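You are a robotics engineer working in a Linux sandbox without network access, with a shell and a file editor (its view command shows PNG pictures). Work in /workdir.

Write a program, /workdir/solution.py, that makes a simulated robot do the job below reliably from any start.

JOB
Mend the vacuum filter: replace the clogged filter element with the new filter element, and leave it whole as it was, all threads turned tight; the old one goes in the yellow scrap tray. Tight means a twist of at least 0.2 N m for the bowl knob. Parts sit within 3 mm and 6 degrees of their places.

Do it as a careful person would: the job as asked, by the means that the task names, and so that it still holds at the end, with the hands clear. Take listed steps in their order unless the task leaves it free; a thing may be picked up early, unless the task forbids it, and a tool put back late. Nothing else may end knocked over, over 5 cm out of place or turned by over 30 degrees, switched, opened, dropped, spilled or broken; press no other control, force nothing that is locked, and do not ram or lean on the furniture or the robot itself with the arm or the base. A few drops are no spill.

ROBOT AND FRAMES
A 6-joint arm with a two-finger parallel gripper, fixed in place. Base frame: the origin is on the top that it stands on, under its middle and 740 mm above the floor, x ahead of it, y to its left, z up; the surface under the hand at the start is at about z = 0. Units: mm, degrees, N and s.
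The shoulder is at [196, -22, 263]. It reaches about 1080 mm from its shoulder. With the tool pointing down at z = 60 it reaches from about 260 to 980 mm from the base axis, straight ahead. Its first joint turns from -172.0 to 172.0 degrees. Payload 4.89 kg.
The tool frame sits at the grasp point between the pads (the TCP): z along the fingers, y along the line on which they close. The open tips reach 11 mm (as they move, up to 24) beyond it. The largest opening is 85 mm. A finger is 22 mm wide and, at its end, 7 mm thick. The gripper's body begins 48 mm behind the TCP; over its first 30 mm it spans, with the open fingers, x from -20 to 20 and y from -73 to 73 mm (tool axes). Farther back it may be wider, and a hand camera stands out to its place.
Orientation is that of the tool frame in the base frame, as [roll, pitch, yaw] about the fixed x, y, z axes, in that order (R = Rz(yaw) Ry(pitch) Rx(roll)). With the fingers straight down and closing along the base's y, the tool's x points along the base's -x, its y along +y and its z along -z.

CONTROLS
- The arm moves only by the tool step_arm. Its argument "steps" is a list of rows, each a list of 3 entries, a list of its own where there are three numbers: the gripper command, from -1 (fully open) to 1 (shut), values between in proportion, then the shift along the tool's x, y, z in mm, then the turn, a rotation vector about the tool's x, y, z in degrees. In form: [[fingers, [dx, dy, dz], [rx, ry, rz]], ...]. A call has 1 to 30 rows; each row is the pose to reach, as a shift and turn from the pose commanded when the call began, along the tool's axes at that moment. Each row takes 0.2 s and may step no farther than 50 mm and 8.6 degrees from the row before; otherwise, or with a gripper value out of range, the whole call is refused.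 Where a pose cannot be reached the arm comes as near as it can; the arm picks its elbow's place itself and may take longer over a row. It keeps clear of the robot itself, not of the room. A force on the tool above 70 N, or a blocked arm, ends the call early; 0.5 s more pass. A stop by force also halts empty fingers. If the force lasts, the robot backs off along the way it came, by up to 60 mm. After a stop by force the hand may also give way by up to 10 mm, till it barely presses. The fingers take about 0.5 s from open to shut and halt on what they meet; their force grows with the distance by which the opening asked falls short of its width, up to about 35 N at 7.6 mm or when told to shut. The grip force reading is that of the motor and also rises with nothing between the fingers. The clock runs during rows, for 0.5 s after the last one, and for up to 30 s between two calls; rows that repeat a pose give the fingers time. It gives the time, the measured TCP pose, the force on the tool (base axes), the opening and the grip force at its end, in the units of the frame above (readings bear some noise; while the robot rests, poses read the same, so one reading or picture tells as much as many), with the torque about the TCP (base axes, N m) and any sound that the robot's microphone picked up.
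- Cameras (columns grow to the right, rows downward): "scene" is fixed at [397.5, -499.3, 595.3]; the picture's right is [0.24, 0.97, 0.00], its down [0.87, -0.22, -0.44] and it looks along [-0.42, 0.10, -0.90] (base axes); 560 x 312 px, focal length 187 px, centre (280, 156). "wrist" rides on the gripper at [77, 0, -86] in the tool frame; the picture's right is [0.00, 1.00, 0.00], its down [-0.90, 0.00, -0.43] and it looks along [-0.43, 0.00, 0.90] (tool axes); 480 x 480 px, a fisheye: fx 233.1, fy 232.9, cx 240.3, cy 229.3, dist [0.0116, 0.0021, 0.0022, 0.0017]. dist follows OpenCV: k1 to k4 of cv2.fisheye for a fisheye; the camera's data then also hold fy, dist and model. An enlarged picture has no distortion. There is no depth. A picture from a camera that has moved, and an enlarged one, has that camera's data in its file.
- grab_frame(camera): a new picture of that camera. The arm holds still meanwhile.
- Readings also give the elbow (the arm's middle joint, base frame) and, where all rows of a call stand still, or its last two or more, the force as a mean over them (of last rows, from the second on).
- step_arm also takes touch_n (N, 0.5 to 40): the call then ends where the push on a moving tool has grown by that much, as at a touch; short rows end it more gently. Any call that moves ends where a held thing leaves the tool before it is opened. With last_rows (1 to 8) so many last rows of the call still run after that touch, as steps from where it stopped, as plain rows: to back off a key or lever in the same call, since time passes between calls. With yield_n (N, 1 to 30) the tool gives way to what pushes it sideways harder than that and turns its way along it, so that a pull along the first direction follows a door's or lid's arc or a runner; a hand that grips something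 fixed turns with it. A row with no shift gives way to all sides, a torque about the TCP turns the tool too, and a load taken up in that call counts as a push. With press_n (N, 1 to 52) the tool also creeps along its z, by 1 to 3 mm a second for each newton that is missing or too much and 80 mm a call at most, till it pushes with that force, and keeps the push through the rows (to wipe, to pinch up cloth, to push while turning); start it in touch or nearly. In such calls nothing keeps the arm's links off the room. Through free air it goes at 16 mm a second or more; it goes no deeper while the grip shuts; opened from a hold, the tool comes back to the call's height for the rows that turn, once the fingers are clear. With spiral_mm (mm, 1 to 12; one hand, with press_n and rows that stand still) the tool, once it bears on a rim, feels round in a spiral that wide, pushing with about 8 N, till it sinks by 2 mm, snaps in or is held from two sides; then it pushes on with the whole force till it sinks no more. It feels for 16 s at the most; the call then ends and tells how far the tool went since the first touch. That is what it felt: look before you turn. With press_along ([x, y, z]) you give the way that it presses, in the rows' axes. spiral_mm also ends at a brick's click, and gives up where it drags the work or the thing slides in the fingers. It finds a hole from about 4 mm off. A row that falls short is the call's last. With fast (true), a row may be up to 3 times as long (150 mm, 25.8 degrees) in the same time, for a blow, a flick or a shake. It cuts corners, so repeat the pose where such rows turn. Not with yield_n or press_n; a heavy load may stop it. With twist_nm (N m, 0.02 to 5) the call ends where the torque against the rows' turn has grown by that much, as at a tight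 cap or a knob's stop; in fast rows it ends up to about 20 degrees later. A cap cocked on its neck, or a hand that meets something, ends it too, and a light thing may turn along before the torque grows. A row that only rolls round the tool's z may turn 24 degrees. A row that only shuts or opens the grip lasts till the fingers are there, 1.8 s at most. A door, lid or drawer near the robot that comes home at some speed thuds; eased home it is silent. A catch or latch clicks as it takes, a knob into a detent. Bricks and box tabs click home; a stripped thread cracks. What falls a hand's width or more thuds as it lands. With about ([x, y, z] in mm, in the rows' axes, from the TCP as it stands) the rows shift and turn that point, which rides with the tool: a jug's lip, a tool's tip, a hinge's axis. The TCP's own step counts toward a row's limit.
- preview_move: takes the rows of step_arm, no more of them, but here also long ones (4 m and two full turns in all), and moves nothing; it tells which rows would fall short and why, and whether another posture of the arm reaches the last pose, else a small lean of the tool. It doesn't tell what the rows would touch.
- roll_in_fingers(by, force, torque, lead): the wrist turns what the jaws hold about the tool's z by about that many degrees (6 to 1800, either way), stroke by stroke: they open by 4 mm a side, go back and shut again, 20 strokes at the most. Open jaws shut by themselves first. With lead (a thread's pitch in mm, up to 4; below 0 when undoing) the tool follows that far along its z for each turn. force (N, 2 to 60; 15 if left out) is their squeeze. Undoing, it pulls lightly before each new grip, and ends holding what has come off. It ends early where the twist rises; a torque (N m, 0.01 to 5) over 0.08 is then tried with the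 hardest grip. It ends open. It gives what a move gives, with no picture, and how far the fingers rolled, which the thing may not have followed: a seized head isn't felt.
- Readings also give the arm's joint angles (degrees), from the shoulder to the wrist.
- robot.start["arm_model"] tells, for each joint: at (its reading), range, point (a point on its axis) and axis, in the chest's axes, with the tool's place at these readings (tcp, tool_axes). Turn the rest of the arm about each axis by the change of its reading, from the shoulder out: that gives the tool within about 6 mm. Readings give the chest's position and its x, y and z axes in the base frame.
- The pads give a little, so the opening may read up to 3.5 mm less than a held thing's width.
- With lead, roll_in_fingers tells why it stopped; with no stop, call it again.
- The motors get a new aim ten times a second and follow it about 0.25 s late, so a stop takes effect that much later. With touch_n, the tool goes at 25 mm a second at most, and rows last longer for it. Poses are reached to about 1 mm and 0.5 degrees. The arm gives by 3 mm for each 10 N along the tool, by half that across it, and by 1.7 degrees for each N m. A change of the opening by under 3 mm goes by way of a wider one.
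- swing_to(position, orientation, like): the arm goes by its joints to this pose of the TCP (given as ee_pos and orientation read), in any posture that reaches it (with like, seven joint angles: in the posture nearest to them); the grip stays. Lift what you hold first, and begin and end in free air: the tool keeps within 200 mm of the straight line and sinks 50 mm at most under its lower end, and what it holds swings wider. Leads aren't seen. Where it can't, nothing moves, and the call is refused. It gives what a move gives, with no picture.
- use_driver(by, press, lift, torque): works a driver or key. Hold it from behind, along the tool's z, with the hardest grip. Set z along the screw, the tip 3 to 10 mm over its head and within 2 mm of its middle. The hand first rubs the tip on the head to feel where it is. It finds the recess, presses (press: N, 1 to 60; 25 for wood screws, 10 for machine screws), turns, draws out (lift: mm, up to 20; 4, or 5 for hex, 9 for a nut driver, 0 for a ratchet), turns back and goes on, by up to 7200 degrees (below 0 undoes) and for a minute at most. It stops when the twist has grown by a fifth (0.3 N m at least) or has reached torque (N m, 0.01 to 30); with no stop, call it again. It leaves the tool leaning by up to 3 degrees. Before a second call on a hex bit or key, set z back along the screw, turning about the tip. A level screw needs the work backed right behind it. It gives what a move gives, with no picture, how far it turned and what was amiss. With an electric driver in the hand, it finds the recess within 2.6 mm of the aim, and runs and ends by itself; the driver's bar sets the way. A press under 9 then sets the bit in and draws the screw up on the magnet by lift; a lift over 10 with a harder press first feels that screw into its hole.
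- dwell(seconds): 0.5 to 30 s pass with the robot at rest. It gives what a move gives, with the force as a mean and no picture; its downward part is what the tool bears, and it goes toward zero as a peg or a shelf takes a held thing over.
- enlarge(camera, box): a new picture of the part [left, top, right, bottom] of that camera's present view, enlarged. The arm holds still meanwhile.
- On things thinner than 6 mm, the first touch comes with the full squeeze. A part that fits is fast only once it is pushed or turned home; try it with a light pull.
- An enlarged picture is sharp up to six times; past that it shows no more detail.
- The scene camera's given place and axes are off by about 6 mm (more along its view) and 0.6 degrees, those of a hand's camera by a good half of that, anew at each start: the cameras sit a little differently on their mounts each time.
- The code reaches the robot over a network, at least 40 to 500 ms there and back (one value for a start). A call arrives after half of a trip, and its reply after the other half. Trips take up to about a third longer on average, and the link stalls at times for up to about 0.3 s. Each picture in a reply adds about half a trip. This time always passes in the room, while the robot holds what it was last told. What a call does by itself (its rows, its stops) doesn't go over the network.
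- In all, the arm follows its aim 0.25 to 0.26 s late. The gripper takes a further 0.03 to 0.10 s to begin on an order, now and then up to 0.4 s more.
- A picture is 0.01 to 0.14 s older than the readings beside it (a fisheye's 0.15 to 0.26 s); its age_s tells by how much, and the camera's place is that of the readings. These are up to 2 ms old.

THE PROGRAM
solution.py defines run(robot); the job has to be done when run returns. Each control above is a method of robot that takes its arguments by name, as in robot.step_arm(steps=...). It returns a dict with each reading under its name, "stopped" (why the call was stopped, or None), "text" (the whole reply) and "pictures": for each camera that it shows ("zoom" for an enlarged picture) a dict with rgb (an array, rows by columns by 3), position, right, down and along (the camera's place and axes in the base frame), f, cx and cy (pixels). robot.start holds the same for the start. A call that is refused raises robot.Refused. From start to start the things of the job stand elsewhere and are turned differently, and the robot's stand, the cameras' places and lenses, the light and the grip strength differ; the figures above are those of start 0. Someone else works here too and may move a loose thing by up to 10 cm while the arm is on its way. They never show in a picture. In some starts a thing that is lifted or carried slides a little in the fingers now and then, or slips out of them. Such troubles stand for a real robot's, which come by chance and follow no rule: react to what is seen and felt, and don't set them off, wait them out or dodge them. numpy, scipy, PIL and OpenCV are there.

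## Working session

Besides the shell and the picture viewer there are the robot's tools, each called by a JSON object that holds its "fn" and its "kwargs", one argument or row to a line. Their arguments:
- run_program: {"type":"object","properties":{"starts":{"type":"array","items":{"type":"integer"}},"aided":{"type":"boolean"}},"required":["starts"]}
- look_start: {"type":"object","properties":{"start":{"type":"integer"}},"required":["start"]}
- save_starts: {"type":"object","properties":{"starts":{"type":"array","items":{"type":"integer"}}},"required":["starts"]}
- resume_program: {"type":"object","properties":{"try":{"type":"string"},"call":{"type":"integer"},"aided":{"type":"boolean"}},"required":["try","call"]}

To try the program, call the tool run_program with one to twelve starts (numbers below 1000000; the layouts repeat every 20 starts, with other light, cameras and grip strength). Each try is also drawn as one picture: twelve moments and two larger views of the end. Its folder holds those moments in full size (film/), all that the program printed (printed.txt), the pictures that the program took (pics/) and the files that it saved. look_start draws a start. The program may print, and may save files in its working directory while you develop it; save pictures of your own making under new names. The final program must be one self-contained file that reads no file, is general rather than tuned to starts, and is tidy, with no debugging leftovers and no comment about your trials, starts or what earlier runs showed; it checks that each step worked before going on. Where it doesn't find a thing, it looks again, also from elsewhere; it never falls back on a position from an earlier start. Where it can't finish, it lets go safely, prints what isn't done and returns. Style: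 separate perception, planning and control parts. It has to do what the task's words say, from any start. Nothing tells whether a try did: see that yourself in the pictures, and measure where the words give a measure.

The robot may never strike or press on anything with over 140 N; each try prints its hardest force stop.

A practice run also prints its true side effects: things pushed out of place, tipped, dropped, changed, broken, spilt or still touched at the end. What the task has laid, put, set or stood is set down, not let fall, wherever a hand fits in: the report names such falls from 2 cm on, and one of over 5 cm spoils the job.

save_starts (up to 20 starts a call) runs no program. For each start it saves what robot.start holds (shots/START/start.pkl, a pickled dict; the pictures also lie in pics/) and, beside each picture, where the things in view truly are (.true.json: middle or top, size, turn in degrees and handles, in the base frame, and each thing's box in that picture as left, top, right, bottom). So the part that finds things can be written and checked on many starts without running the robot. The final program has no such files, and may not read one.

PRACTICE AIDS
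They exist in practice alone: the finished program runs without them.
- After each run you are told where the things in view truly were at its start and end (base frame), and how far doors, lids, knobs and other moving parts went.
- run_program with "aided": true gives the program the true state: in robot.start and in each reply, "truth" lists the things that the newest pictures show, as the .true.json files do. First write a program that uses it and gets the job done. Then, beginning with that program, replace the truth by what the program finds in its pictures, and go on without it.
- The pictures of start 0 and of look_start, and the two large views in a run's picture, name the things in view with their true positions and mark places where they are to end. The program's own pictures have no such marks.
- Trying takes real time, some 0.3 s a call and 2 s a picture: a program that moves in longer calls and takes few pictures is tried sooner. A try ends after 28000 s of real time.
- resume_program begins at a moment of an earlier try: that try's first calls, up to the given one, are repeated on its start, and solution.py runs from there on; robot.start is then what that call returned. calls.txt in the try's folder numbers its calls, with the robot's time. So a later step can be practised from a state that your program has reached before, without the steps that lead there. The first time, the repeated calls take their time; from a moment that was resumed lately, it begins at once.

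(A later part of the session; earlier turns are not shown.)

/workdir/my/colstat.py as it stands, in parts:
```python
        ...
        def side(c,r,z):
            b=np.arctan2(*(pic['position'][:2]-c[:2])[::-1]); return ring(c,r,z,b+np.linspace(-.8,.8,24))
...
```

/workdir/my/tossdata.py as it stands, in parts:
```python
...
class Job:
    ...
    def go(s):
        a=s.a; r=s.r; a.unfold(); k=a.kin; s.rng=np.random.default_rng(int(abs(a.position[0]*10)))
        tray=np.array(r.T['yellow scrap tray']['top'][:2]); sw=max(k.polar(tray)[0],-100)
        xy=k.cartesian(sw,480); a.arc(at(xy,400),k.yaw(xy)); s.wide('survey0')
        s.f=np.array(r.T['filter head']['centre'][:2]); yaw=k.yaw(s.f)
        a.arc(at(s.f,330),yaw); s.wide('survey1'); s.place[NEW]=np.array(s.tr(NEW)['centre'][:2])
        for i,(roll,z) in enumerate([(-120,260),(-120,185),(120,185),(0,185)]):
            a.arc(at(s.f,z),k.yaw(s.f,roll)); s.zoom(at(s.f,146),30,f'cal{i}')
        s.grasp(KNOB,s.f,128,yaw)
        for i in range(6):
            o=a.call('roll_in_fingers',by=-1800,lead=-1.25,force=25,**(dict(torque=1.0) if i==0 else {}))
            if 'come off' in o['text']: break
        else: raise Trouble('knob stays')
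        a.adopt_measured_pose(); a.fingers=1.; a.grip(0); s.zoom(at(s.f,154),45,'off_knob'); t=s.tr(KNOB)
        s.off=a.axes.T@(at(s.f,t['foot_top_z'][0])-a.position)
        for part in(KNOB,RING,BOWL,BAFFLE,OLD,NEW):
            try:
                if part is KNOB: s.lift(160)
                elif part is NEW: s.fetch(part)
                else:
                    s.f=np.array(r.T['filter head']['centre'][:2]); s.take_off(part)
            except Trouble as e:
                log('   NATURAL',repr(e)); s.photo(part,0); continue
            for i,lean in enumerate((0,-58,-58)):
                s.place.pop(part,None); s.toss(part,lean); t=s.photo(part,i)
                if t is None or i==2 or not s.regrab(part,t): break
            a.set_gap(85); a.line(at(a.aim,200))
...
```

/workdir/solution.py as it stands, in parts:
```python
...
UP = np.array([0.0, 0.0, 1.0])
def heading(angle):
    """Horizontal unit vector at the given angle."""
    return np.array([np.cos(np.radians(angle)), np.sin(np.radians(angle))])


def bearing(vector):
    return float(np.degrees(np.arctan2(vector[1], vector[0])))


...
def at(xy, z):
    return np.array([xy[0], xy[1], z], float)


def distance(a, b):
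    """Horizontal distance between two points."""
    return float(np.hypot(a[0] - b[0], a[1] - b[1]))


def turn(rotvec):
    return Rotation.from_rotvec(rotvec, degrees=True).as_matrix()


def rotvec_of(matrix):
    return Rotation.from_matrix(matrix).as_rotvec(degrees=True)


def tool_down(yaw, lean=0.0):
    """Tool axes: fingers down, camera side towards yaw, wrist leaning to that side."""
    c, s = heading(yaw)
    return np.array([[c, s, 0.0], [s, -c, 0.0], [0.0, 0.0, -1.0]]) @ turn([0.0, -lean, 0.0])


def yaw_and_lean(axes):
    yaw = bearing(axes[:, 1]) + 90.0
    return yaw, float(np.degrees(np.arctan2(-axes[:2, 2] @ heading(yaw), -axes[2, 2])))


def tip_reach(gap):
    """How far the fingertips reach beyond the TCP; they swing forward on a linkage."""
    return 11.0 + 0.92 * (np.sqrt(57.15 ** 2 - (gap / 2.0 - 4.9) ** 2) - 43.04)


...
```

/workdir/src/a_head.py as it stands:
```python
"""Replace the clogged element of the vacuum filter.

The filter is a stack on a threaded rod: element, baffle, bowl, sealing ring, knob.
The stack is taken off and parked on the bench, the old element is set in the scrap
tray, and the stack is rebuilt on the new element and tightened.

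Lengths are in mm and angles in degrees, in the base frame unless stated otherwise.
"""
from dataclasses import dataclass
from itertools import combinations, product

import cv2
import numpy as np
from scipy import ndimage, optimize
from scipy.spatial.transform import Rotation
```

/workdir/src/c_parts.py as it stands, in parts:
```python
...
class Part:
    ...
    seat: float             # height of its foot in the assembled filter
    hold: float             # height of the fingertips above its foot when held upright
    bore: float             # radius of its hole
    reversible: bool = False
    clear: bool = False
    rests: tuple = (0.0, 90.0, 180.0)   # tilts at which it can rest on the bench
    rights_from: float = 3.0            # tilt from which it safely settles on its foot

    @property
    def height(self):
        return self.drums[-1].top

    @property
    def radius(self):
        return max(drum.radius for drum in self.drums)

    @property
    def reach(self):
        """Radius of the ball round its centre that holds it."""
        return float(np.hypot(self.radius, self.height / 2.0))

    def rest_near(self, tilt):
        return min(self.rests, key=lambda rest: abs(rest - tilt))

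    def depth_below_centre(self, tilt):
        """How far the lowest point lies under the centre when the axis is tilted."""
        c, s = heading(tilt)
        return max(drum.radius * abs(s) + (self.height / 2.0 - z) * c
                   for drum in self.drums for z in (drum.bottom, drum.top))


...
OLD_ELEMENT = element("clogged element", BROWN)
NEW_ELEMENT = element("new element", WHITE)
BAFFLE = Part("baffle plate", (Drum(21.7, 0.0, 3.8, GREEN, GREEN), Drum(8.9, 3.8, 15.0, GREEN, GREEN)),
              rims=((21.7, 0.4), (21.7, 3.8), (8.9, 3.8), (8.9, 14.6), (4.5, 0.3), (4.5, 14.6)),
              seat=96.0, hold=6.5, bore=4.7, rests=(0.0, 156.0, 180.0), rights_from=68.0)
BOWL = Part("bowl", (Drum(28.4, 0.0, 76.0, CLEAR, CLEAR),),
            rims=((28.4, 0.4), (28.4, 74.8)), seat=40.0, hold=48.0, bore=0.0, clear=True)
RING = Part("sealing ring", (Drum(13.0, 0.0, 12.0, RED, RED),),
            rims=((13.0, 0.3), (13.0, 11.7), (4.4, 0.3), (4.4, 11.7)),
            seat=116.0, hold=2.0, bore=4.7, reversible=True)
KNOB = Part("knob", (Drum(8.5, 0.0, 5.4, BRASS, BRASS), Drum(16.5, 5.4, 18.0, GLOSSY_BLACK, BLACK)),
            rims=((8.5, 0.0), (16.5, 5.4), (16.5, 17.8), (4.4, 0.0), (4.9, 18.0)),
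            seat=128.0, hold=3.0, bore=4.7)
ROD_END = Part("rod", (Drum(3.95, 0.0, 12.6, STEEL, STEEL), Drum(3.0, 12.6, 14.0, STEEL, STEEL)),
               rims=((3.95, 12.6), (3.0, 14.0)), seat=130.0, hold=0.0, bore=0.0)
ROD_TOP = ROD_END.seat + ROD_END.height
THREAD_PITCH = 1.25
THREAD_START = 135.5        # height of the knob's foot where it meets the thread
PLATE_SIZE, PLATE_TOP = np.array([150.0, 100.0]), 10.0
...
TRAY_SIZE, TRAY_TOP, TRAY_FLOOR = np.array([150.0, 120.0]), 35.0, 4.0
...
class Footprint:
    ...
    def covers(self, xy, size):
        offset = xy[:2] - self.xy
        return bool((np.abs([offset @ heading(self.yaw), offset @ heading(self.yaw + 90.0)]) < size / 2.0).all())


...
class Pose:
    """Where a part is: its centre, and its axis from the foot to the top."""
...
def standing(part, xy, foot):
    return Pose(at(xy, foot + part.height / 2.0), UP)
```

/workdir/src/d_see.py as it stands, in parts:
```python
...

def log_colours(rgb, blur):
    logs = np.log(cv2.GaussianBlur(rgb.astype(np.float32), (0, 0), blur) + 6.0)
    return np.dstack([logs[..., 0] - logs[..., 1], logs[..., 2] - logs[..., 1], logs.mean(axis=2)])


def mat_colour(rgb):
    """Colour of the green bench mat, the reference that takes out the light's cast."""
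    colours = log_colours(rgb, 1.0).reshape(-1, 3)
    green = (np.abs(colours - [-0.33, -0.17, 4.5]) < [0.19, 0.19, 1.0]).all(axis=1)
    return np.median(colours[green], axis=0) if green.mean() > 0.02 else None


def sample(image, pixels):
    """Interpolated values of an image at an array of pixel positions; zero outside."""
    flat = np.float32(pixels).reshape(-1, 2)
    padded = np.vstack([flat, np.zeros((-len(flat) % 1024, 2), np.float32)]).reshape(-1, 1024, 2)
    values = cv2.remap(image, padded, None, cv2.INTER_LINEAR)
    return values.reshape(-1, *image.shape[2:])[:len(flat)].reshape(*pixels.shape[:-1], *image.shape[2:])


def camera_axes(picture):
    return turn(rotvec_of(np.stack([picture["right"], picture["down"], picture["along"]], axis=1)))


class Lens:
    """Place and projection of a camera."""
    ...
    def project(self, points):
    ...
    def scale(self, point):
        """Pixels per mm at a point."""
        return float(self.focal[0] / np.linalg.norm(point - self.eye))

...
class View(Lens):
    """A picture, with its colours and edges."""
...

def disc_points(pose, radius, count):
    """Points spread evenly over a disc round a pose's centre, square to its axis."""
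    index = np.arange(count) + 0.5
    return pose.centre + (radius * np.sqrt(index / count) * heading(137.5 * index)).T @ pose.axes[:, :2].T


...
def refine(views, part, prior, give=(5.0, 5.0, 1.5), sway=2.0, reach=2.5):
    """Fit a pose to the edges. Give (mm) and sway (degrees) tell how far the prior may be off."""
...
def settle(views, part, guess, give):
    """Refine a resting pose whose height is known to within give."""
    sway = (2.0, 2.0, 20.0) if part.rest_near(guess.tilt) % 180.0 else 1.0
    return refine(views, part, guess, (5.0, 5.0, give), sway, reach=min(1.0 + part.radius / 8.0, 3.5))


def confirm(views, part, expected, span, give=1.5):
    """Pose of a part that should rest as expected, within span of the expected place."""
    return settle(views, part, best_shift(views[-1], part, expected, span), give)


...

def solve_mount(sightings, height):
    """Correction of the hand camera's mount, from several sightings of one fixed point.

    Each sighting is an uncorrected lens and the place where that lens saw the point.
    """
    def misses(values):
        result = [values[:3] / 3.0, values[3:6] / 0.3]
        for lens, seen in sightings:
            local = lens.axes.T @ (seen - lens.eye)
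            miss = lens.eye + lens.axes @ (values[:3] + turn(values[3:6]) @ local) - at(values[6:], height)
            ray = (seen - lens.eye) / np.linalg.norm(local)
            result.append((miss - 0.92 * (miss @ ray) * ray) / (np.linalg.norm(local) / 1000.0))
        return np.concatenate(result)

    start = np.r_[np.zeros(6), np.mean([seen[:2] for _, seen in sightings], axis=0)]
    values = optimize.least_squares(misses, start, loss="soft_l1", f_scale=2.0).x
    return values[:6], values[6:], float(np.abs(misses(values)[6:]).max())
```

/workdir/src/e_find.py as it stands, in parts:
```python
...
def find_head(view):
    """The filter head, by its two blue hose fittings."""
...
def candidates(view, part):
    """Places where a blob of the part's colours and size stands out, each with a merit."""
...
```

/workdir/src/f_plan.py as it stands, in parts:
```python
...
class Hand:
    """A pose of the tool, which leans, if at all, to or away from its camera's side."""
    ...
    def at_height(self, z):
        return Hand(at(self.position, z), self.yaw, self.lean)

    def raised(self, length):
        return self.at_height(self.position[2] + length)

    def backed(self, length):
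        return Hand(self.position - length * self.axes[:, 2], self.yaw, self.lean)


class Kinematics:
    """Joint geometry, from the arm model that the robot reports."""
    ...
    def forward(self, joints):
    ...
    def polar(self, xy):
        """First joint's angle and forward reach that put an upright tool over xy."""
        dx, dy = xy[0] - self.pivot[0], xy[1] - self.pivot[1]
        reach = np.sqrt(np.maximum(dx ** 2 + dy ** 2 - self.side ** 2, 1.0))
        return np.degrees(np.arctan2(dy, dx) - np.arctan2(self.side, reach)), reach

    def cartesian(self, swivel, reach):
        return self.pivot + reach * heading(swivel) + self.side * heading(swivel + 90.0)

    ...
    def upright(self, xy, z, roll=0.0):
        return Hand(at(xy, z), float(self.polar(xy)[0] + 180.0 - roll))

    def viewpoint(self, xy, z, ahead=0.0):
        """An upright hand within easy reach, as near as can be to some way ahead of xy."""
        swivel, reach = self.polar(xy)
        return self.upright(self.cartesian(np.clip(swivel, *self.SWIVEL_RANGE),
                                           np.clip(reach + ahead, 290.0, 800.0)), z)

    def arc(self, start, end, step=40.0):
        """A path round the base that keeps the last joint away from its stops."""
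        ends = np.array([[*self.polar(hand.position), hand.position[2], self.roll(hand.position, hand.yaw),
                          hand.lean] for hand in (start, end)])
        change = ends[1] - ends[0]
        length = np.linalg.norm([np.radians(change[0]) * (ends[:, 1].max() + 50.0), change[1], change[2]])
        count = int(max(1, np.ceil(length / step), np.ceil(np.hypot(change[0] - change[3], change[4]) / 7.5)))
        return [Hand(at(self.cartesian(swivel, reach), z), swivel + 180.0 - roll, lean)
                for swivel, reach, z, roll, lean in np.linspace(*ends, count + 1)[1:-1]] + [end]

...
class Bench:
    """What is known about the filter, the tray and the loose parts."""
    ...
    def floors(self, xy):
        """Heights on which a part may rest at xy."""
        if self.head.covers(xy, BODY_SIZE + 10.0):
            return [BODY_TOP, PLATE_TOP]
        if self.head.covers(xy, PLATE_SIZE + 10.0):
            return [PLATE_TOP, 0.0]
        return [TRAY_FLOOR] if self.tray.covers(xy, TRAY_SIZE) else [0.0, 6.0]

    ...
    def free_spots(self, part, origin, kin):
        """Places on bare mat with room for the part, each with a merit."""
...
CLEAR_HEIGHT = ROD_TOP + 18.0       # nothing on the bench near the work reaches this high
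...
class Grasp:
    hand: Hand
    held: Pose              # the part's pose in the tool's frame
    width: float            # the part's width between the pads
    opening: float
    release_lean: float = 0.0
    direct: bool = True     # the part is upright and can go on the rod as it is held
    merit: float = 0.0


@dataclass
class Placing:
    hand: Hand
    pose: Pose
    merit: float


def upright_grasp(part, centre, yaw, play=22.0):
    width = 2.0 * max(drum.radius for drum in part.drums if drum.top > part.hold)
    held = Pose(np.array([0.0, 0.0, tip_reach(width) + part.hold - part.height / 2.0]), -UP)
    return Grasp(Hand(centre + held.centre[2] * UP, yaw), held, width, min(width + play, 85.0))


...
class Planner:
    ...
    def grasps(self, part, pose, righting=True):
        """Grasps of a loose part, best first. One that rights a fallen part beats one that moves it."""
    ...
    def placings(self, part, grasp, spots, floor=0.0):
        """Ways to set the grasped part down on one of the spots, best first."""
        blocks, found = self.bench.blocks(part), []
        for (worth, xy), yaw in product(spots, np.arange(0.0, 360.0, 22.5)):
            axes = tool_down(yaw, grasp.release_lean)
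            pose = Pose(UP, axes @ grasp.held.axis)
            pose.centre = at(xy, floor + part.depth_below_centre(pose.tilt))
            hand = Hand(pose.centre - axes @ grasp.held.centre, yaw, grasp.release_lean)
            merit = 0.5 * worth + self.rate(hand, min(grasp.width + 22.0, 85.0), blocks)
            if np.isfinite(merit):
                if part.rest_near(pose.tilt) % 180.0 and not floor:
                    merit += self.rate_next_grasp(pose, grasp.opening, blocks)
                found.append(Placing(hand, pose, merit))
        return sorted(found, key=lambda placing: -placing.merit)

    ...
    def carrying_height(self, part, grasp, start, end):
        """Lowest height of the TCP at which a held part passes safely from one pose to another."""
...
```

```bash
cd /workdir; python3 - <<'E'
p='/workdir/src/f_plan.py'; s=open(p).read()
i=s.index("    def viewpoint("); j=s.index("    def arc(")
s=s[:i]+'''    def viewpoint(self, xy, z, ahead=0.0, roll=0.0):
        """An upright hand in easy reach, with xy lying some way ahead on its camera's side."""
        swivel, reach = self.polar(xy[:2] - ahead * heading(self.upright(xy, z, roll).yaw))
        return self.upright(self.cartesian(np.clip(swivel, *self.SWIVEL_RANGE), np.clip(reach, 290.0, 800.0)), z, roll)

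'''+s[j:]
s=s.replace('''    direct: bool = True     # the part is upright and can go on the rod as it is held
    merit: float = 0.0
''','''    direct: bool = True     # the part is upright and can go on the rod as it is held
    merit: float = 0.0

    def standoff(self, part):
        """How far back along the fingers the hand is well clear of the part."""
        return tip_reach(self.width) - self.held.centre[2] + part.depth_below_centre(self.held.tilt) + 20.0

    def hand_for(self, centre, yaw, lean=0.0):
        """The hand that has the held part's centre at a given place."""
        return Hand(centre - tool_down(yaw, lean) @ self.held.centre, yaw, lean)
''')
s=s.replace('''            axes = tool_down(yaw, grasp.release_lean)
            pose = Pose(UP, axes @ grasp.held.axis)
''','''            pose = Pose(UP, tool_down(yaw, grasp.release_lean) @ grasp.held.axis)
''').replace('''            hand = Hand(pose.centre - axes @ grasp.held.centre, yaw, grasp.release_lean)
''','''            hand = grasp.hand_for(pose.centre, yaw, grasp.release_lean)
''')
open(p,'w').write(s)
p='/workdir/src/a_head.py'; s=open(p).read()
s=s.replace("import dataclass\n","import dataclass, replace\n"); open(p,'w').write(s)
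p='/workdir/src/c_parts.py'; s=open(p).read()
s=s.replace('''    def rest_near(self, tilt):''','''    @property
    def perch(self):
        """Height of its foot when it is caught on the tip of the rod."""
        return ROD_TOP - (1.0 if self.bore else self.height - 3.0)

    def rest_near(self, tilt):''')
open(p,'w').write(s)
E
cat > src/g_arm.py <<'E'


# ======================================================================================
# Control: the arm
# ======================================================================================

TRANSIT = 190.0         # height of the TCP at which the empty hand clears everything


class Trouble(Exception):
    """A step did not work out."""


class Arm:
    """Moves in base coordinates, on top of the robot's tool-relative rows."""

    MAX_ROWS = 30
    MAX_GAP = 85.0

    def __init__(self, robot):
        self.robot = robot
        self.kin = Kinematics(robot.start)
        self.state = robot.start
        self.aim, self.aim_axes = self.position, self.axes
        self.fingers = -1.0
        self.held_width = 0.0

    @property
    def position(self):
        return np.array(self.state["ee_pos"], float)

    @property
    def axes(self):
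        return Rotation.from_euler("xyz", self.state["orientation"], degrees=True).as_matrix()

    @property
    def hand(self):
        return Hand(self.aim, *yaw_and_lean(self.aim_axes))

    @property
    def gap(self):
        return float(self.state["finger_gap"])

    @property
    def joints(self):
        return np.array(self.state["joint angles"], float)

    def said(self, words):
        return words in self.state["text"]

    def call(self, name, **arguments):
        """Use a control; notices when a held part is gone."""
        self.state = getattr(self.robot, name)(**arguments)
        if self.held_width and (self.gap < self.held_width - 6.0 or self.said("left the tool")):
            self.held_width = 0.0
            self.adopt_measured_pose()
            raise Trouble("the part slipped out of the fingers")

    def adopt_measured_pose(self):
        self.aim, self.aim_axes = self.position, self.axes

    def rows(self, path):
        return [[self.fingers, (self.aim_axes.T @ (hand.position - self.aim)).tolist(),
                 rotvec_of(self.aim_axes.T @ hand.axes).tolist()] for hand in path]

    def follow(self, path, **options):
        """Run through the poses. True if the last one was reached without a stop."""
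        for first in range(0, len(path), self.MAX_ROWS):
            chunk, origin = path[first:first + self.MAX_ROWS], self.aim
            self.call("step_arm", steps=self.rows(chunk), **options)
            self.aim, self.aim_axes = chunk[-1].position, chunk[-1].axes
            if self.state["stopped"] or self.said("stopped in row"):
                self.resume_from(origin)
                return False
            if np.linalg.norm(self.position - self.aim) > 10.0:
                self.adopt_measured_pose()
                return False
            if np.linalg.norm(self.state["force"]) < 2.5:
                self.blend_in_reading()
        return True

    def resume_from(self, origin):
        """Work out where a stop has left the commanded pose."""
        line = self.aim - origin
        self.aim = origin + line * ((self.position - origin) @ line) / max(line @ line, 1e-9)
        if not self.said("on the row's line") or np.linalg.norm(self.aim - self.position) > 4.0:
            self.adopt_measured_pose()

    def blend_in_reading(self):
        """The commanded pose is not reported; keep its estimate tied to the readings."""
        self.aim = self.aim + 0.35 * (self.position - self.aim)
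        self.aim_axes = self.aim_axes @ turn(0.35 * rotvec_of(self.aim_axes.T @ self.axes))

    @staticmethod
    def line(start, end, step):
        """A straight path between two poses of about the same orientation."""
        count = int(max(1, np.ceil(np.linalg.norm(end.position - start.position) / step)))
        return [replace(end, position=position) for position in np.linspace(start.position, end.position, count + 1)[1:]]

    def route(self, goal, height, step):
        """Up to a safe height, round to above the goal, and down to it."""
        start = self.hand
        lifted, above = (hand.at_height(max(hand.position[2], height)) for hand in (start, goal))
        path = self.kin.arc(lifted, above, step)
        if start.position[2] < height - 1.0:
            path = self.line(start, lifted, step) + [lifted] + path
        if goal.position[2] < height:
            path += [above] + self.line(above, goal, step)
        return path

    def travel(self, goal, height=TRANSIT, step=38.0):
        if not self.follow(self.route(goal, height, step)):
            raise Trouble("the arm was stopped on its way")

    def move(self, goal, step=20.0):
        if not self.follow(self.line(self.hand, goal, step)):
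            raise Trouble("the arm was stopped on its way")

    def feel(self, goal, force, step=5.0):
        """Move straight and slowly towards the goal. True if something was touched on the way."""
        return not self.follow(self.line(self.hand, goal, step), touch_n=force)

    def can_reach(self, goal, standoff):
        """Ask the robot whether it could come down to a pose."""
        path = self.route(goal.backed(standoff), TRANSIT, 45.0) + [goal]
        picks = np.unique(np.linspace(0, len(path) - 1, self.MAX_ROWS).round().astype(int))
        try:
            return "fall short" not in self.robot.preview_move(steps=self.rows([path[i] for i in picks]))["text"]
        except self.robot.Refused:
            return False

    def set_gap(self, gap):
        """Choose the opening that the next rows will ask for."""
        self.fingers = float(np.clip(1.0 - 2.0 * gap / self.MAX_GAP, -1.0, 1.0))

    def stand(self, rows=1, **options):
        self.call("step_arm", steps=[[self.fingers, [0.0, 0.0, 0.0], [0.0, 0.0, 0.0]]] * rows, **options)

    def open(self, gap):
        self.held_width = 0.0
        self.set_gap(gap)
        self.stand()

    def grip(self, width):
        """Shut the fingers on something of the given width."""
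        self.set_gap(0.0)
        self.stand()
        if not -4.5 < self.gap - width < 3.0:
            raise Trouble("the fingers did not close on the part")
        self.held_width = width

    def roll(self, by, **options):
        """Turn the knob on its thread with the fingers."""
        self.held_width = 0.0
        self.call("roll_in_fingers", by=by, lead=THREAD_PITCH * np.sign(by), force=25.0, **options)
        self.adopt_measured_pose()
        self.set_gap(self.gap)

    def unfold(self):
        """From a backward-folded posture, swing clear of the mast and over the top."""
        if self.joints[1] > -60.0:
            return
        swivel, shoulder, _, elbow = self.joints[:4]
        clear = min(swivel, 20.0)
        route = [((swivel + clear) / 2.0, shoulder + 4.0, elbow), (clear, -80.0, 82.0),
                 (clear, -48.0, 82.0), (clear - 10.0, -20.0, 100.0), (clear - 45.0, -12.0, 105.0)]
        for swivel, shoulder, elbow in route:
            joints = [swivel, shoulder, 0.0, elbow, shoulder + elbow, 90.0, max(swivel, 0.0)]
            position, axes = self.kin.forward(joints)
            angles = Rotation.from_matrix(axes).as_euler("xyz", degrees=True)
            try:
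                self.call("swing_to", position=position.tolist(), orientation=angles.tolist(),
                          like=[float(joint) for joint in joints])
            except self.robot.Refused:
                continue
        self.adopt_measured_pose()
        if self.joints[1] < -60.0:
            raise Trouble("the arm could not be unfolded")
E
cat > src/h_look.py <<'E'


# ======================================================================================
# Control: looking
# ======================================================================================

class HandCamera:
    """Takes pictures with the wrist camera, and knows where it sits on the hand."""

    def __init__(self, robot, arm):
        self.robot, self.arm = robot, arm
        self.sample = robot.start["pictures"]["wrist"]
        self.offset = arm.axes.T @ (self.sample["position"] - arm.position)
        self.facing = arm.axes.T @ camera_axes(self.sample)
        self.mat = USUAL_MAT

    @property
    def place(self):
        return self.arm.position + self.arm.axes @ self.offset, self.arm.axes @ self.facing

    def correct(self, mount):
        self.offset = self.offset + self.facing @ mount[:3]
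        self.facing = self.facing @ turn(mount[3:])

    def wide(self):
        picture = self.robot.grab_frame(camera="wrist")["pictures"]["wrist"]
        self.mat = mat_colour(picture["rgb"], self.mat)
        return View(picture, *self.place, self.mat)

    def zoom(self, point, radius):
        lens = Lens(self.sample, *self.place)
        half = int(np.clip(radius * lens.scale(point), 40, 150))
        u, v = np.clip(lens.project(point), half, lens.size - half).astype(int).tolist()
        reply = self.robot.enlarge(camera="wrist", box=[u - half, v - half, u + half, v + half])
        return View(reply["pictures"]["zoom"], *self.place, self.mat)


class Scout:
    """Takes the camera to where things can be seen, and keeps the bench's record up to date."""

    SEARCH_HEIGHT = 360.0
    INSPECTION_HEIGHT = 220.0
    SEARCH_STOPS = ((0, 0), (0, 110), (0, -110), (24, 0), (-24, 0), (55, 0), (-55, 0), (95, 0), (-95, 0), (140, 0))

    def __init__(self, robot, arm, bench):
        self.robot, self.arm, self.bench, self.kin = robot, arm, bench, arm.kin
        self.camera = HandCamera(robot, arm)
        self.views = []

    def go(self, hand):
        if not self.arm.held_width:
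            self.arm.set_gap(Arm.MAX_GAP)
        self.arm.travel(hand, min(hand.position[2], self.SEARCH_HEIGHT))

    def look_around(self, xy, stops=None):
        """Wide views, first from over xy and then from ever farther to its sides."""
        swivel, reach = self.kin.polar(xy)
        visited = []
        for aside, roll in self.SEARCH_STOPS[:stops]:
            place = self.kin.cartesian(swivel + aside, min(reach, 450.0) if aside else reach)
            hand = self.kin.viewpoint(place, self.SEARCH_HEIGHT, 40.0, roll)
            if aside and any(distance(hand.position, other) < 80.0 for other in visited):
                continue
            visited.append(hand.position)
            self.go(hand)
            yield self.camera.wide(), roll

    def first_glance(self):
        """A place near the work: the filter or the tray in a start picture, or under the hand."""
        pictures = self.robot.start["pictures"].values()
        views = [View(picture, picture["position"], camera_axes(picture), mat_colour(picture["rgb"], USUAL_MAT))
                 for picture in pictures]
        found = [find_head(view) for view in views] + [find_tray(view, 60.0) for view in views]
        return next((thing.xy for thing in found if thing),
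                    self.kin.cartesian(self.kin.polar(self.arm.position)[0], 450.0))

    def find_filter(self, near):
        for view, _ in self.look_around(near):
            head = find_head(view)
            if head:
                self.bench.head, self.bench.overview = head, view
                return
        raise Trouble("the filter was not found")

    def find_tray(self, near):
        for view, _ in self.look_around(near):
            if self.update_tray(view):
                return
        raise Trouble("the scrap tray was not found")

    def update_tray(self, view):
        tray = find_tray(view)
        self.bench.tray = tray or self.bench.tray
        return tray is not None

    def take_overview(self):
        self.bench.overview, _ = next(self.look_around(self.bench.head.xy))

    def calibrate(self):
        """Find the hand camera's true mount and the filter's axis from sightings of the knob."""
        head, sightings = self.bench.head, []
        for z, ahead, roll in ((260.0, 0.0, 0.0), (200.0, 70.0, 0.0), (TRANSIT, 0.0, 120.0),
                               (TRANSIT, 0.0, 0.0), (TRANSIT, 0.0, -120.0)):
            self.go(self.kin.viewpoint(head.xy, z, ahead, roll))
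            view = self.camera.zoom(at(head.xy, ROD_TOP), 40.0)
            knob = confirm([view], KNOB, standing(KNOB, head.xy, KNOB.seat), 16.0, give=5.0)
            knob = refine([view], KNOB, Pose(knob.centre, UP), (3.0, 3.0, 5.0), 0.2, reach=1.5)
            if knob.score > GLIMPSED:
                sightings.append((view, knob.centre))
        if len(sightings) < 4:
            raise Trouble("the knob was not seen on the filter")
        mount, head.xy, worst = solve_mount(sightings, KNOB.seat + KNOB.height / 2.0)
        if worst > 12.0:
            raise Trouble("the sightings of the knob disagree")
        self.camera.correct(mount)

    def on_rod(self, part):
        """The part's pose if it is on the rod, else None. Measures the rod's place anew."""
        for span in (8.0, 14.0):
            head, views = self.bench.head, []
            for ahead in (70.0, 0.0) if part is KNOB else (0.0,):
                self.go(self.kin.viewpoint(head.xy, TRANSIT, ahead))
                views.append(self.camera.zoom(at(head.xy, max(part.seat, 115.0)), 52.0))
            rod = confirm(views, ROD_END, standing(ROD_END, head.xy, ROD_END.seat), span, give=0.2)
            if rod.score > RECOGNISED:
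                head.xy = rod.centre[:2]
            feet = [part.seat, part.perch] + ([THREAD_START] if part is KNOB else [])
            pose = max((confirm(views, part, standing(part, head.xy, foot), span, 2.5) for foot in feet),
                       key=lambda pose: pose.score)
            if pose.score > (FAINT if part.clear else RECOGNISED):
                if part is KNOB:
                    head.xy = pose.centre[:2]
                return pose
            if rod.score > RECOGNISED:
                return None
            self.find_filter(head.xy)
        raise Trouble("the filter's rod was not seen")

    def inspect(self, part, xy, roll=0.0, expected=None):
        """Pose of the part if it is at about xy, from two close views."""
        self.views = []
        for ahead in (-60.0, 90.0):
            self.go(self.kin.viewpoint(xy, self.INSPECTION_HEIGHT, ahead, roll))
            self.views.append(self.camera.zoom(at(xy, part.height / 2.0), part.reach + 25.0))
        pose = confirm(self.views, part, expected, 12.0, give=0.3) if expected else None
        if pose is None or pose.score < CERTAIN:
            found = recognise_resting(self.views, part, xy, self.bench.floors(xy))
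            pose = found if pose is None or found.score > pose.score + 0.05 else pose
        lookalikes = [other for other in (OLD_ELEMENT, NEW_ELEMENT) if other is not part and other.drums[0] == part.drums[0]]
        if pose.score < RECOGNISED or any(settle(self.views, other, pose, 0.3).score > pose.score
                                          for other in lookalikes):
            return None
        return pose

    def locate(self, part, near):
        """Pose of a loose part: where it was left, or else wherever it has got to."""
        expected = self.bench.loose.pop(part, None)
        pose = expected and self.inspect(part, expected.centre, expected=expected)
        self.bench.loose[part] = pose or self.search(part, expected.centre if expected else near)
        return self.bench.loose[part]

    def search(self, part, near):
        rejected = []
        for view, roll in self.look_around(near, stops=7):
            found = [(merit * self.plausibility(xy, near, rejected), xy) for merit, xy in candidates(view, part)]
            for _, xy in sorted(found, key=lambda candidate: -candidate[0])[:6]:
                close = self.camera.zoom(at(xy, part.height / 2.0), part.reach + 35.0)
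                glimpse = recognise([close], part, xy, self.bench.floors(xy)[0], 24.0, give=4.0)
                if glimpse.score > GLIMPSED:
                    lookout = self.arm.hand
                    pose = self.inspect(part, glimpse.centre, roll)
                    if pose:
                        return pose
                    self.go(lookout)
                rejected.append(xy)
        raise Trouble(f"the {part.name} was not found")

    def plausibility(self, xy, near, rejected):
        """How promising a place is: near to where the part was, and not explained otherwise."""
        if not 250.0 < self.kin.polar(xy)[1] < 900.0:
            return 0.0
        others = [pose.centre for pose in self.bench.loose.values()]
        repeats = sum(distance(xy, other) < 20.0 for other in others + rejected)
        on_head = self.bench.head.covers(xy, PLATE_SIZE + 20.0)
        return np.exp(-distance(xy, near) / 600.0) * 0.4 ** repeats * (0.55 if on_head else 1.0)

    def recheck(self, part, pose):
        """A last look from close by; the part may have been moved since it was located."""
        view = self.camera.zoom(pose.centre, part.reach + 15.0)
        seen = confirm([view], part, pose, 8.0, give=0.3)
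        if seen.score < GLIMPSED or distance(seen.centre, pose.centre) > 4.0:
            raise Trouble(f"the {part.name} is no longer where it was")
        return settle([*self.views, view], part, Pose(at(seen.centre, pose.centre[2]), pose.axis), 0.3)
E
cat > src/i_job.py <<'E'


# ======================================================================================
# Control: handling the parts
# ======================================================================================

class Handler:
    """Picks parts up, sets them down, and moves them along the rod."""

    TIGHTENING_TORQUE = 0.4

    def __init__(self, arm, scout, planner, bench):
        self.arm, self.scout, self.planner, self.bench = arm, scout, planner, bench
        self.part = None
        self.grasp = None

    @property
    def foot(self):
        """Height of the foot of the part that is held upright."""
        return self.arm.position[2] - self.grasp.held.centre[2] - self.part.height / 2.0

    def over_rod(self, foot):
        """The hand that has the held part on the rod's axis with its foot at a height."""
        centre = standing(self.part, self.bench.head.xy, foot).centre
        return self.grasp.hand_for(centre, self.arm.kin.upright(centre, 0.0).yaw)

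    def first_reachable(self, options, standoff):
        """The best of the grasps or placings that the arm can get to."""
        failed = []
        for option in options:
            if len(failed) < 25 and all(np.linalg.norm(option.hand.wrist - wrist) > 12.0 for wrist in failed):
                if self.arm.can_reach(option.hand, standoff):
                    return option
                failed.append(option.hand.wrist)
        raise Trouble("there is no room for the hand")

    def choose_grasp(self, part, pose, righting=True):
        return self.first_reachable(self.planner.grasps(part, pose, righting), 40.0)

    def choose_spot(self, part, grasp):
        spots = self.bench.free_spots(part, grasp.hand.position, self.arm.kin)
        return self.first_reachable(self.planner.placings(part, grasp, spots), 40.0)

    def close_on(self, part, centre, grasp):
        """From the standoff, go in round the part and grip it."""
        hand = grasp.hand_for(centre, grasp.hand.yaw, grasp.hand.lean)
        self.arm.move(hand.backed(grasp.standoff(part) - 12.0))
        self.part, self.grasp = part, grasp
        if self.arm.feel(hand, 5.0) and np.linalg.norm(self.arm.position - hand.position) > 3.0:
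            raise Trouble(f"the fingers met something on the way to the {part.name}")
        self.arm.grip(grasp.width)
        held = self.arm.axes.T @ (centre - self.arm.position) * [1.0, 0.0, 1.0]
        self.grasp = replace(grasp, held=Pose(held, grasp.held.axis))

    def pick(self, part, grasp):
        """Grip a loose part that has just been located."""
        self.arm.set_gap(grasp.opening)
        self.arm.travel(grasp.hand.backed(grasp.standoff(part)))
        self.close_on(part, self.scout.recheck(part, self.bench.loose[part]).centre, grasp)
        del self.bench.loose[part]

    def pick_from_rod(self, part, pose):
        """Grip a part that has just been seen on the rod; the knob is also unscrewed."""
        foot = pose.centre[2] - part.height / 2.0
        centre = standing(part, self.bench.head.xy, part.seat if abs(foot - part.seat) < 5.0 else foot).centre
        grasp = upright_grasp(part, centre, self.arm.kin.upright(centre, 0.0).yaw)
        self.arm.set_gap(grasp.opening)
        self.arm.travel(grasp.hand.backed(grasp.standoff(part)), TRANSIT - 3.0)
        self.close_on(part, centre, grasp)
        if part is KNOB and foot < KNOB.perch - 3.0:
            self.unscrew()
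        self.bench.stack.discard(part)

    def unscrew(self):
        highest = self.over_rod(ROD_TOP + 8.0).position[2]
        for turn_number in range(8):
            self.arm.roll(-1800.0, **({} if turn_number else {"torque": 1.0}))
            if self.arm.said("come off"):
                self.arm.grip(self.grasp.width)
                return
            if self.arm.position[2] > highest:
                break
        raise Trouble("the knob did not come off")

    def lift_off_rod(self):
        self.arm.move(self.arm.hand.raised(8.0), step=4.0)
        self.arm.move(self.arm.hand.raised(CLEAR_HEIGHT - self.foot), step=20.0)

    def set_down(self, placing, height):
        """Carry the held part to its place with the TCP at a height, and lower it till it bears."""
        hand = self.grasp.hand_for(placing.pose.centre, placing.hand.yaw, placing.hand.lean)
        self.arm.travel(hand.raised(16.0), height, step=30.0)
        if not self.arm.feel(hand.raised(-45.0), 3.0, step=3.0):
            raise Trouble(f"the {self.part.name} found nothing to rest on")
        tilt = self.part.rest_near(placing.pose.tilt)
        c, s = heading(tilt)
        floor = placing.pose.centre[2] - self.part.depth_below_centre(placing.pose.tilt)
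        self.bench.loose[self.part] = Pose(at(placing.pose.centre, floor + self.part.depth_below_centre(tilt)),
                                           at(s * heading(bearing(placing.pose.axis)), c))
        self.release()

    def release(self):
        self.arm.open(min(self.grasp.width + 22.0, Arm.MAX_GAP))
        self.arm.move(self.arm.hand.backed(self.grasp.standoff(self.part)), step=12.0)
        self.part = None

    def thread_on(self):
        """Carry the held part over the rod and slide it down to its seat."""
        above = self.over_rod(CLEAR_HEIGHT)
        self.arm.travel(above, above.position[2], step=30.0)
        self.arm.move(self.over_rod(CLEAR_HEIGHT - 5.0))
        self.seat()

    def seat(self):
        """Lower the held part along the rod, feeling round for the hole wherever it catches."""
        part = self.part
        seat, slack = (THREAD_START, 3.0) if part is KNOB else (part.seat, 12.0)
        for spiral in (4.0, 4.0, 7.0, None):
            if not self.arm.feel(self.arm.hand.raised(seat - 8.0 - self.foot), 4.0, step=4.0):
                raise Trouble(f"the {part.name} did not meet its seat")
            if self.foot < seat + slack:
                break
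            if spiral is None:
                raise Trouble(f"the {part.name} does not go down the rod")
            self.arm.stand(3, press_n=10.0, spiral_mm=spiral)
            self.arm.adopt_measured_pose()
            if self.foot < seat + slack:
                break
        if part is not KNOB:
            self.arm.feel(self.arm.hand.raised(-4.0), 6.0, step=1.0)
        self.bench.stack.add(part)

    def tighten(self):
        lowest = self.over_rod(KNOB.seat - 14.0).position[2]
        while self.arm.position[2] > lowest:
            height = self.arm.position[2]
            self.arm.roll(1800.0, torque=self.TIGHTENING_TORQUE)
            if self.arm.said("rose to the torque"):
                return
            if self.arm.position[2] > height - 0.5:
                break
        raise Trouble("the knob did not get tight")


# ======================================================================================
# Control: the job
# ======================================================================================

class Job:
    """The steps of the repair. Each one starts from what it finds, so that it can be repeated."""

    TRIES = 6

    def __init__(self, robot):
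        self.robot, self.bench, self.arm = robot, Bench(), Arm(robot)
        self.planner = Planner(self.arm.kin, self.bench)
        self.scout = Scout(robot, self.arm, self.bench)
        self.handler = Handler(self.arm, self.scout, self.planner, self.bench)
        self.last_held_at = None

    def steps(self):
        yield "find the filter, the scrap tray and the new element", self.survey
        for part in (KNOB, RING, BOWL, BAFFLE):
            yield f"take off the {part.name}", partial(self.take_off, part)
        yield "set the clogged element in the scrap tray", self.scrap
        for part in (NEW_ELEMENT, BAFFLE, BOWL, RING):
            yield f"fit the {part.name}", partial(self.fit, part)
        yield "fit and tighten the knob", partial(self.fit, KNOB)

    def run(self):
        steps = list(self.steps())
        for index, (_, step) in enumerate(steps):
            trouble = self.persist(step)
            if trouble:
                print(f"Stopped because {trouble}. Not done: " + "; ".join(name for name, _ in steps[index:]) + ".")
                break
        else:
            print("The filter has its new element, the knob is tight, and the old element is in the scrap tray.")
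        self.persist(self.withdraw)

    def persist(self, step):
        """Try a step till it works. Returns the last trouble if it never does."""
        for _ in range(self.TRIES):
            try:
                step()
                return None
            except (Trouble, self.robot.Refused) as error:
                trouble = error
                self.free_hand()
        return trouble

    def free_hand(self):
        """After trouble: set down what is still held, open the fingers and rise."""
        handler, arm = self.handler, self.arm
        if handler.part is None:
            return
        try:
            if arm.held_width:
                self.put_aside()
        except (Trouble, self.robot.Refused):
            pass
        if handler.part is not None:
            self.last_held_at = arm.position
            arm.open(min(handler.grasp.width + 22.0, Arm.MAX_GAP))
            arm.follow(arm.line(arm.hand, arm.hand.backed(handler.grasp.standoff(handler.part)), 12.0))
            handler.part = None
            arm.call("dwell", seconds=2.0)

    def put_aside(self):
        handler = self.handler
        part, grasp = handler.part, replace(handler.grasp, hand=self.arm.hand, release_lean=self.arm.hand.lean)
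        if distance(self.arm.position, self.bench.head.xy) < 25.0:
            handler.lift_off_rod()
        self.bench.stack.discard(part)
        placing = handler.choose_spot(part, grasp)
        handler.set_down(placing, self.planner.carrying_height(part, grasp, grasp.hand, placing.hand))

    def withdraw(self):
        self.arm.set_gap(Arm.MAX_GAP)
        self.arm.move(self.arm.hand.at_height(max(self.arm.position[2], 280.0)))

    def survey(self):
        self.arm.unfold()
        self.scout.find_filter(self.scout.first_glance())
        self.scout.calibrate()
        self.scout.take_overview()
        if not self.scout.update_tray(self.bench.overview):
            self.scout.find_tray(self.bench.head.xy)
        self.scout.locate(NEW_ELEMENT, self.bench.head.xy)

    def still_on_rod(self, part):
        """The part's pose on the rod, unless it is known or seen to be elsewhere."""
        pose = None if part in self.bench.loose else self.scout.on_rod(part)
        if pose is None:
            self.bench.stack.discard(part)
        return pose

    def locate(self, part):
        return self.scout.locate(part, self.bench.head.xy if self.last_held_at is None else self.last_held_at)

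    def shift(self, part, grasp, placing):
        height = self.planner.carrying_height(part, grasp, grasp.hand, placing.hand)
        self.handler.pick(part, grasp)
        self.handler.set_down(placing, height)

    def stand_up(self, part):
        """Get a loose part to stand where it can be taken from straight above; returns that grasp."""
        for _ in range(6):
            grasp = self.handler.choose_grasp(part, self.locate(part))
            if grasp.direct:
                return grasp
            self.scout.take_overview()
            self.shift(part, grasp, self.handler.choose_spot(part, grasp))
        raise Trouble(f"the {part.name} could not be stood up")

    def take_off(self, part):
        if part not in self.bench.loose:
            self.scout.take_overview()
        pose = self.still_on_rod(part)
        if pose:
            placing = self.handler.choose_spot(part, upright_grasp(part, pose.centre, self.arm.hand.yaw))
            self.handler.pick_from_rod(part, pose)
            self.handler.lift_off_rod()
            self.handler.set_down(placing, self.arm.hand.position[2])
        self.stand_up(part)

    def scrap(self):
        part, handler = OLD_ELEMENT, self.handler
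        self.scout.find_tray(self.bench.tray.xy)
        pose = self.still_on_rod(part)
        grasp = (upright_grasp(part, pose.centre, self.arm.hand.yaw) if pose
                 else handler.choose_grasp(part, self.locate(part), righting=False))
        placing = handler.first_reachable(self.planner.placings(part, grasp, [(0.0, self.bench.tray.xy)], TRAY_FLOOR), 40.0)
        if pose:
            handler.pick_from_rod(part, pose)
            handler.lift_off_rod()
            handler.set_down(placing, self.arm.hand.position[2])
        else:
            self.shift(part, grasp, placing)
        self.scout.find_tray(self.bench.tray.xy)
        if not self.bench.tray.covers(self.locate(part).centre, TRAY_SIZE - 2.0 * part.radius):
            raise Trouble("the clogged element is not in the tray")

    def fit(self, part):
        handler = self.handler
        pose = self.still_on_rod(part)
        if pose:
            handler.pick_from_rod(part, pose)
            self.arm.move(self.arm.hand.raised(8.0), step=4.0)
            handler.seat()
        else:
            handler.pick(part, self.stand_up(part))
            handler.thread_on()
        if part is KNOB:
            handler.tighten()
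        handler.release()
        pose = self.scout.on_rod(part)
        if pose is None or abs(pose.centre[2] - part.height / 2.0 - part.seat) > (2.5 if part is KNOB else 8.0):
            raise Trouble(f"the {part.name} is not on its seat")


def run(robot):
    Job(robot).run()
E
python3 - <<'E'
p='/workdir/src/a_head.py'; s=open(p).read()
s=s.replace("from itertools","from functools import partial\nfrom itertools"); open(p,'w').write(s)
p='/workdir/src/d_see.py'; s=open(p).read()
s=s.replace('''def mat_colour(rgb):''','''def mat_colour(rgb, otherwise):''').replace("(np.abs(colours - [-0.33, -0.17, 4.5])","(np.abs(colours - USUAL_MAT)").replace("> 0.02 else None","> 0.02 else otherwise")
s=s.replace('''def log_colours(rgb, blur):''','''USUAL_MAT = np.array([-0.33, -0.17, 4.5])


def log_colours(rgb, blur):''')
s=s.replace('''def disc_points(''','''FAINT, GLIMPSED, RECOGNISED, CERTAIN = 0.13, 0.24, 0.32, 0.45     # grades of likeness


def disc_points(''')
s=s.replace('''def solve_mount(''','''def recognise_resting(views, part, xy, floors):
    """Best pose of a part near xy, set exactly on one of the floors if it is close to it."""
    pose = max((recognise(views, part, xy, floor, 14.0, give=3.0) for floor in floors), key=lambda pose: pose.score)
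    lowest = pose.centre[2] - part.depth_below_centre(part.rest_near(pose.tilt))
    off = min((lowest - floor for floor in floors), key=abs)
    return settle(views, part, Pose(pose.centre - off * UP, pose.axis), 0.3) if abs(off) < 3.5 else pose


def solve_mount(''')
open(p,'w').write(s)
E
cat > my/dev.py <<'E'


import pickle as _pk, traceback as _tb, time as _time
np.set_printoptions(precision=1,suppress=True,linewidth=200)
DEV=dict(drops={})
_NAME={'knob':'bowl knob','sealing ring':'sealing ring','bowl':'filter bowl','baffle plate':'baffle plate','clogged element':'clogged filter element','new element':'new filter element','rod':'filter head'}
def log(*a):
    with open('log.txt','a') as f: print(*a,file=f)
class Spy:
    """development only: logs calls, keeps labelled pictures"""
    def __init__(s, robot):
        s._r=robot; s.start=robot.start; s.Refused=robot.Refused; s.n=0; s.T={}; s.last=robot.start; s.stack=['start']; s.job=None
        s._truth(robot.start)
    def _truth(s,o):
        if o.get('truth') is not None:
            s.now={t['name']:t for t in o['truth']}; s.T.update(s.now)
        elif not hasattr(s,'now'): s.now={}
    def __getattr__(s,name):
        def f(**k):
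            if name=='step_arm': k=_sabotage(s,k)
            try: o=getattr(s._r,name)(**k)
            except s.Refused as e: log('  REFUSED',name,e); raise
            s.n+=1; s._truth(o)
            if name=='preview_move': log(f"  #{s.n} preview",'SHORT '+o['text'][:150].replace('\n',' ') if 'fall short' in o['text'] else 'ok')
            elif 'ee_pos' in o:
                s.last=o
                skip=('time','ee_pos','orientation','force','ft_torque','finger_gap','grip_force','joint','chest','elbow','mean force')
                ex=' | '.join(l for l in o['text'].split('\n') if not l.startswith(skip))
                ex=ex.replace("the force on the tool changed by as much as was asked; the commanded pose now lies on the row's line, as far along as the tool got",'TOUCH')
                kk={a:b for a,b in k.items() if a not in('steps','position','orientation','like')}
                log(f"  #{s.n} {o['time']} {name if name!='step_arm' else len(k['steps'])} {kk or ''} p{o['ee_pos']} o{o['orientation']} F{o.get('mean force',o['force'])} Tz{o['ft_torque'][2]} gap{o['finger_gap']} j7 {o['joint angles'][6]} {ex}")
            for c,p in o.get('pictures',{}).items():
                cam=s.job.scout.camera
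                _pk.dump(dict(pic=p,cam=c,truth=dict(s.T),now=list(s.now),tag=s.stack[-1],pos=s.last['ee_pos'],ori=s.last['orientation'],gap=s.last['finger_gap'],place=cam.place,mat=cam.mat),open(f'd{s.n:03d}_{s.stack[-1]}.pkl','wb'))
            return o
        return f
def _sabotage(s,k): return k
def _err(spy,part,pose):
    t=spy.T.get(_NAME[part.name])
    if not t or 'centre' not in t: return ''
    return f"err{pose.centre-np.array(t['centre'])} true tilt {t['tilt']}"+('' if t['name'] in spy.now else ' STALE')
def _show(x):
    if isinstance(x,Part): return x.name
    if isinstance(x,Pose): return f"P{x.centre} t{x.tilt:.0f} s{x.score:.2f}"
    if isinstance(x,Hand): return f"H{x.position} y{x.yaw:.0f} l{x.lean:.0f}"
    if isinstance(x,Grasp): return f"G({_show(x.hand)} held{x.held.centre} w{x.width:.0f}/{x.opening:.0f} rl{x.release_lean:.0f} {'direct' if x.direct else 'shift'} m{x.merit:.0f})"
    if isinstance(x,Placing): return f"L({_show(x.hand)} t{x.pose.tilt:.0f} m{x.merit:.0f})"
    if isinstance(x,(list,View)): return '..'
    if isinstance(x,float): return f'{x:.1f}'
    return str(x)
_SPY=[None]
def _wrap(cls,name):
    fn=getattr(cls,name)
    def w(self,*a,**k):
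        spy=_SPY[0]; part=next((x for x in a if isinstance(x,Part)),None) or getattr(self,'part',None)
        spy.stack.append(name+('_'+part.name.split()[0] if part else '')); d=len(spy.stack)
        if cls is Job: log('>'*d,name,*map(_show,a))
        try: r=fn(self,*a,**k)
        except Exception as e:
            if not hasattr(e,'_seen'): e._seen=1; log('!!',spy.last['time'],name,repr(e), '' if isinstance(e,Trouble) else _tb.format_exc())
            raise
        finally: spy.stack.pop()
        if cls is not Job:
            x=''
            if isinstance(r,Pose) and part: x=_err(spy,part,r)
            if name in('on_rod','calibrate','find_filter') and 'filter head' in spy.T: x+=f" headerr{self.bench.head.xy-spy.T['filter head']['centre'][:2]}"
            if name=='seat': x=f'foot {self.foot:.1f}'
            if name=='close_on': x=f'held {self.grasp.held.centre} gap {self.arm.gap}'
            log('<'*d,name,*(_show(v) for v in a if isinstance(v,Part)),'->',_show(r),x)
        return r
    setattr(cls,name,w)
for _n in('find_filter','find_tray','calibrate','on_rod','inspect','search','recheck','take_overview'): _wrap(Scout,_n)
for _n in('choose_grasp','choose_spot','close_on','set_down','seat','tighten','unscrew'): _wrap(Handler,_n)
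for _n in('survey','take_off','scrap','fit','shift','put_aside'): _wrap(Job,_n)
_sm=solve_mount
def solve_mount(*a):
    r=_sm(*a); log('   mount',*r); return r
_rec=recognise
def recognise(views,part,xy,floor,span,give=1.5):
    r=_rec(views,part,xy,floor,span,give); log('   rec',len(views),part.name,xy,floor,_show(r)); return r
def run(robot):
    spy=_SPY[0]=Spy(robot); job=spy.job=Job(spy); t0=_time.time()
    try: job.run()
    except Exception: log(_tb.format_exc()); print('CRASH',_tb.format_exc()[-300:])
    log('END',spy.last['time'],'real',round(_time.time()-t0))
E
cat > my/build.sh <<'E'
#!/bin/bash
cd /workdir; cat src/*.py > solution.py; for f in "$@"; do cat my/$f.py >> solution.py; done; python3 -m pyflakes solution.py 2>/dev/null | head; python3 -c "import solution"
E
cat > my/lg.sh <<'E'
#!/bin/bash
# compact log
grep -v "^  #[0-9]* [0-9.]* [0-9]*  p.*j7 [-0-9.]* $" $1/log.txt | grep -v "preview ok" | cut -c1-${2:-230} | sed 's/o\[[^]]*\] //; s/; the commanded pose is now the measured one//'
E
chmod +x my/*.sh; my/build.sh dev; wc -l solution.py
```

```text
1701 solution.py
```

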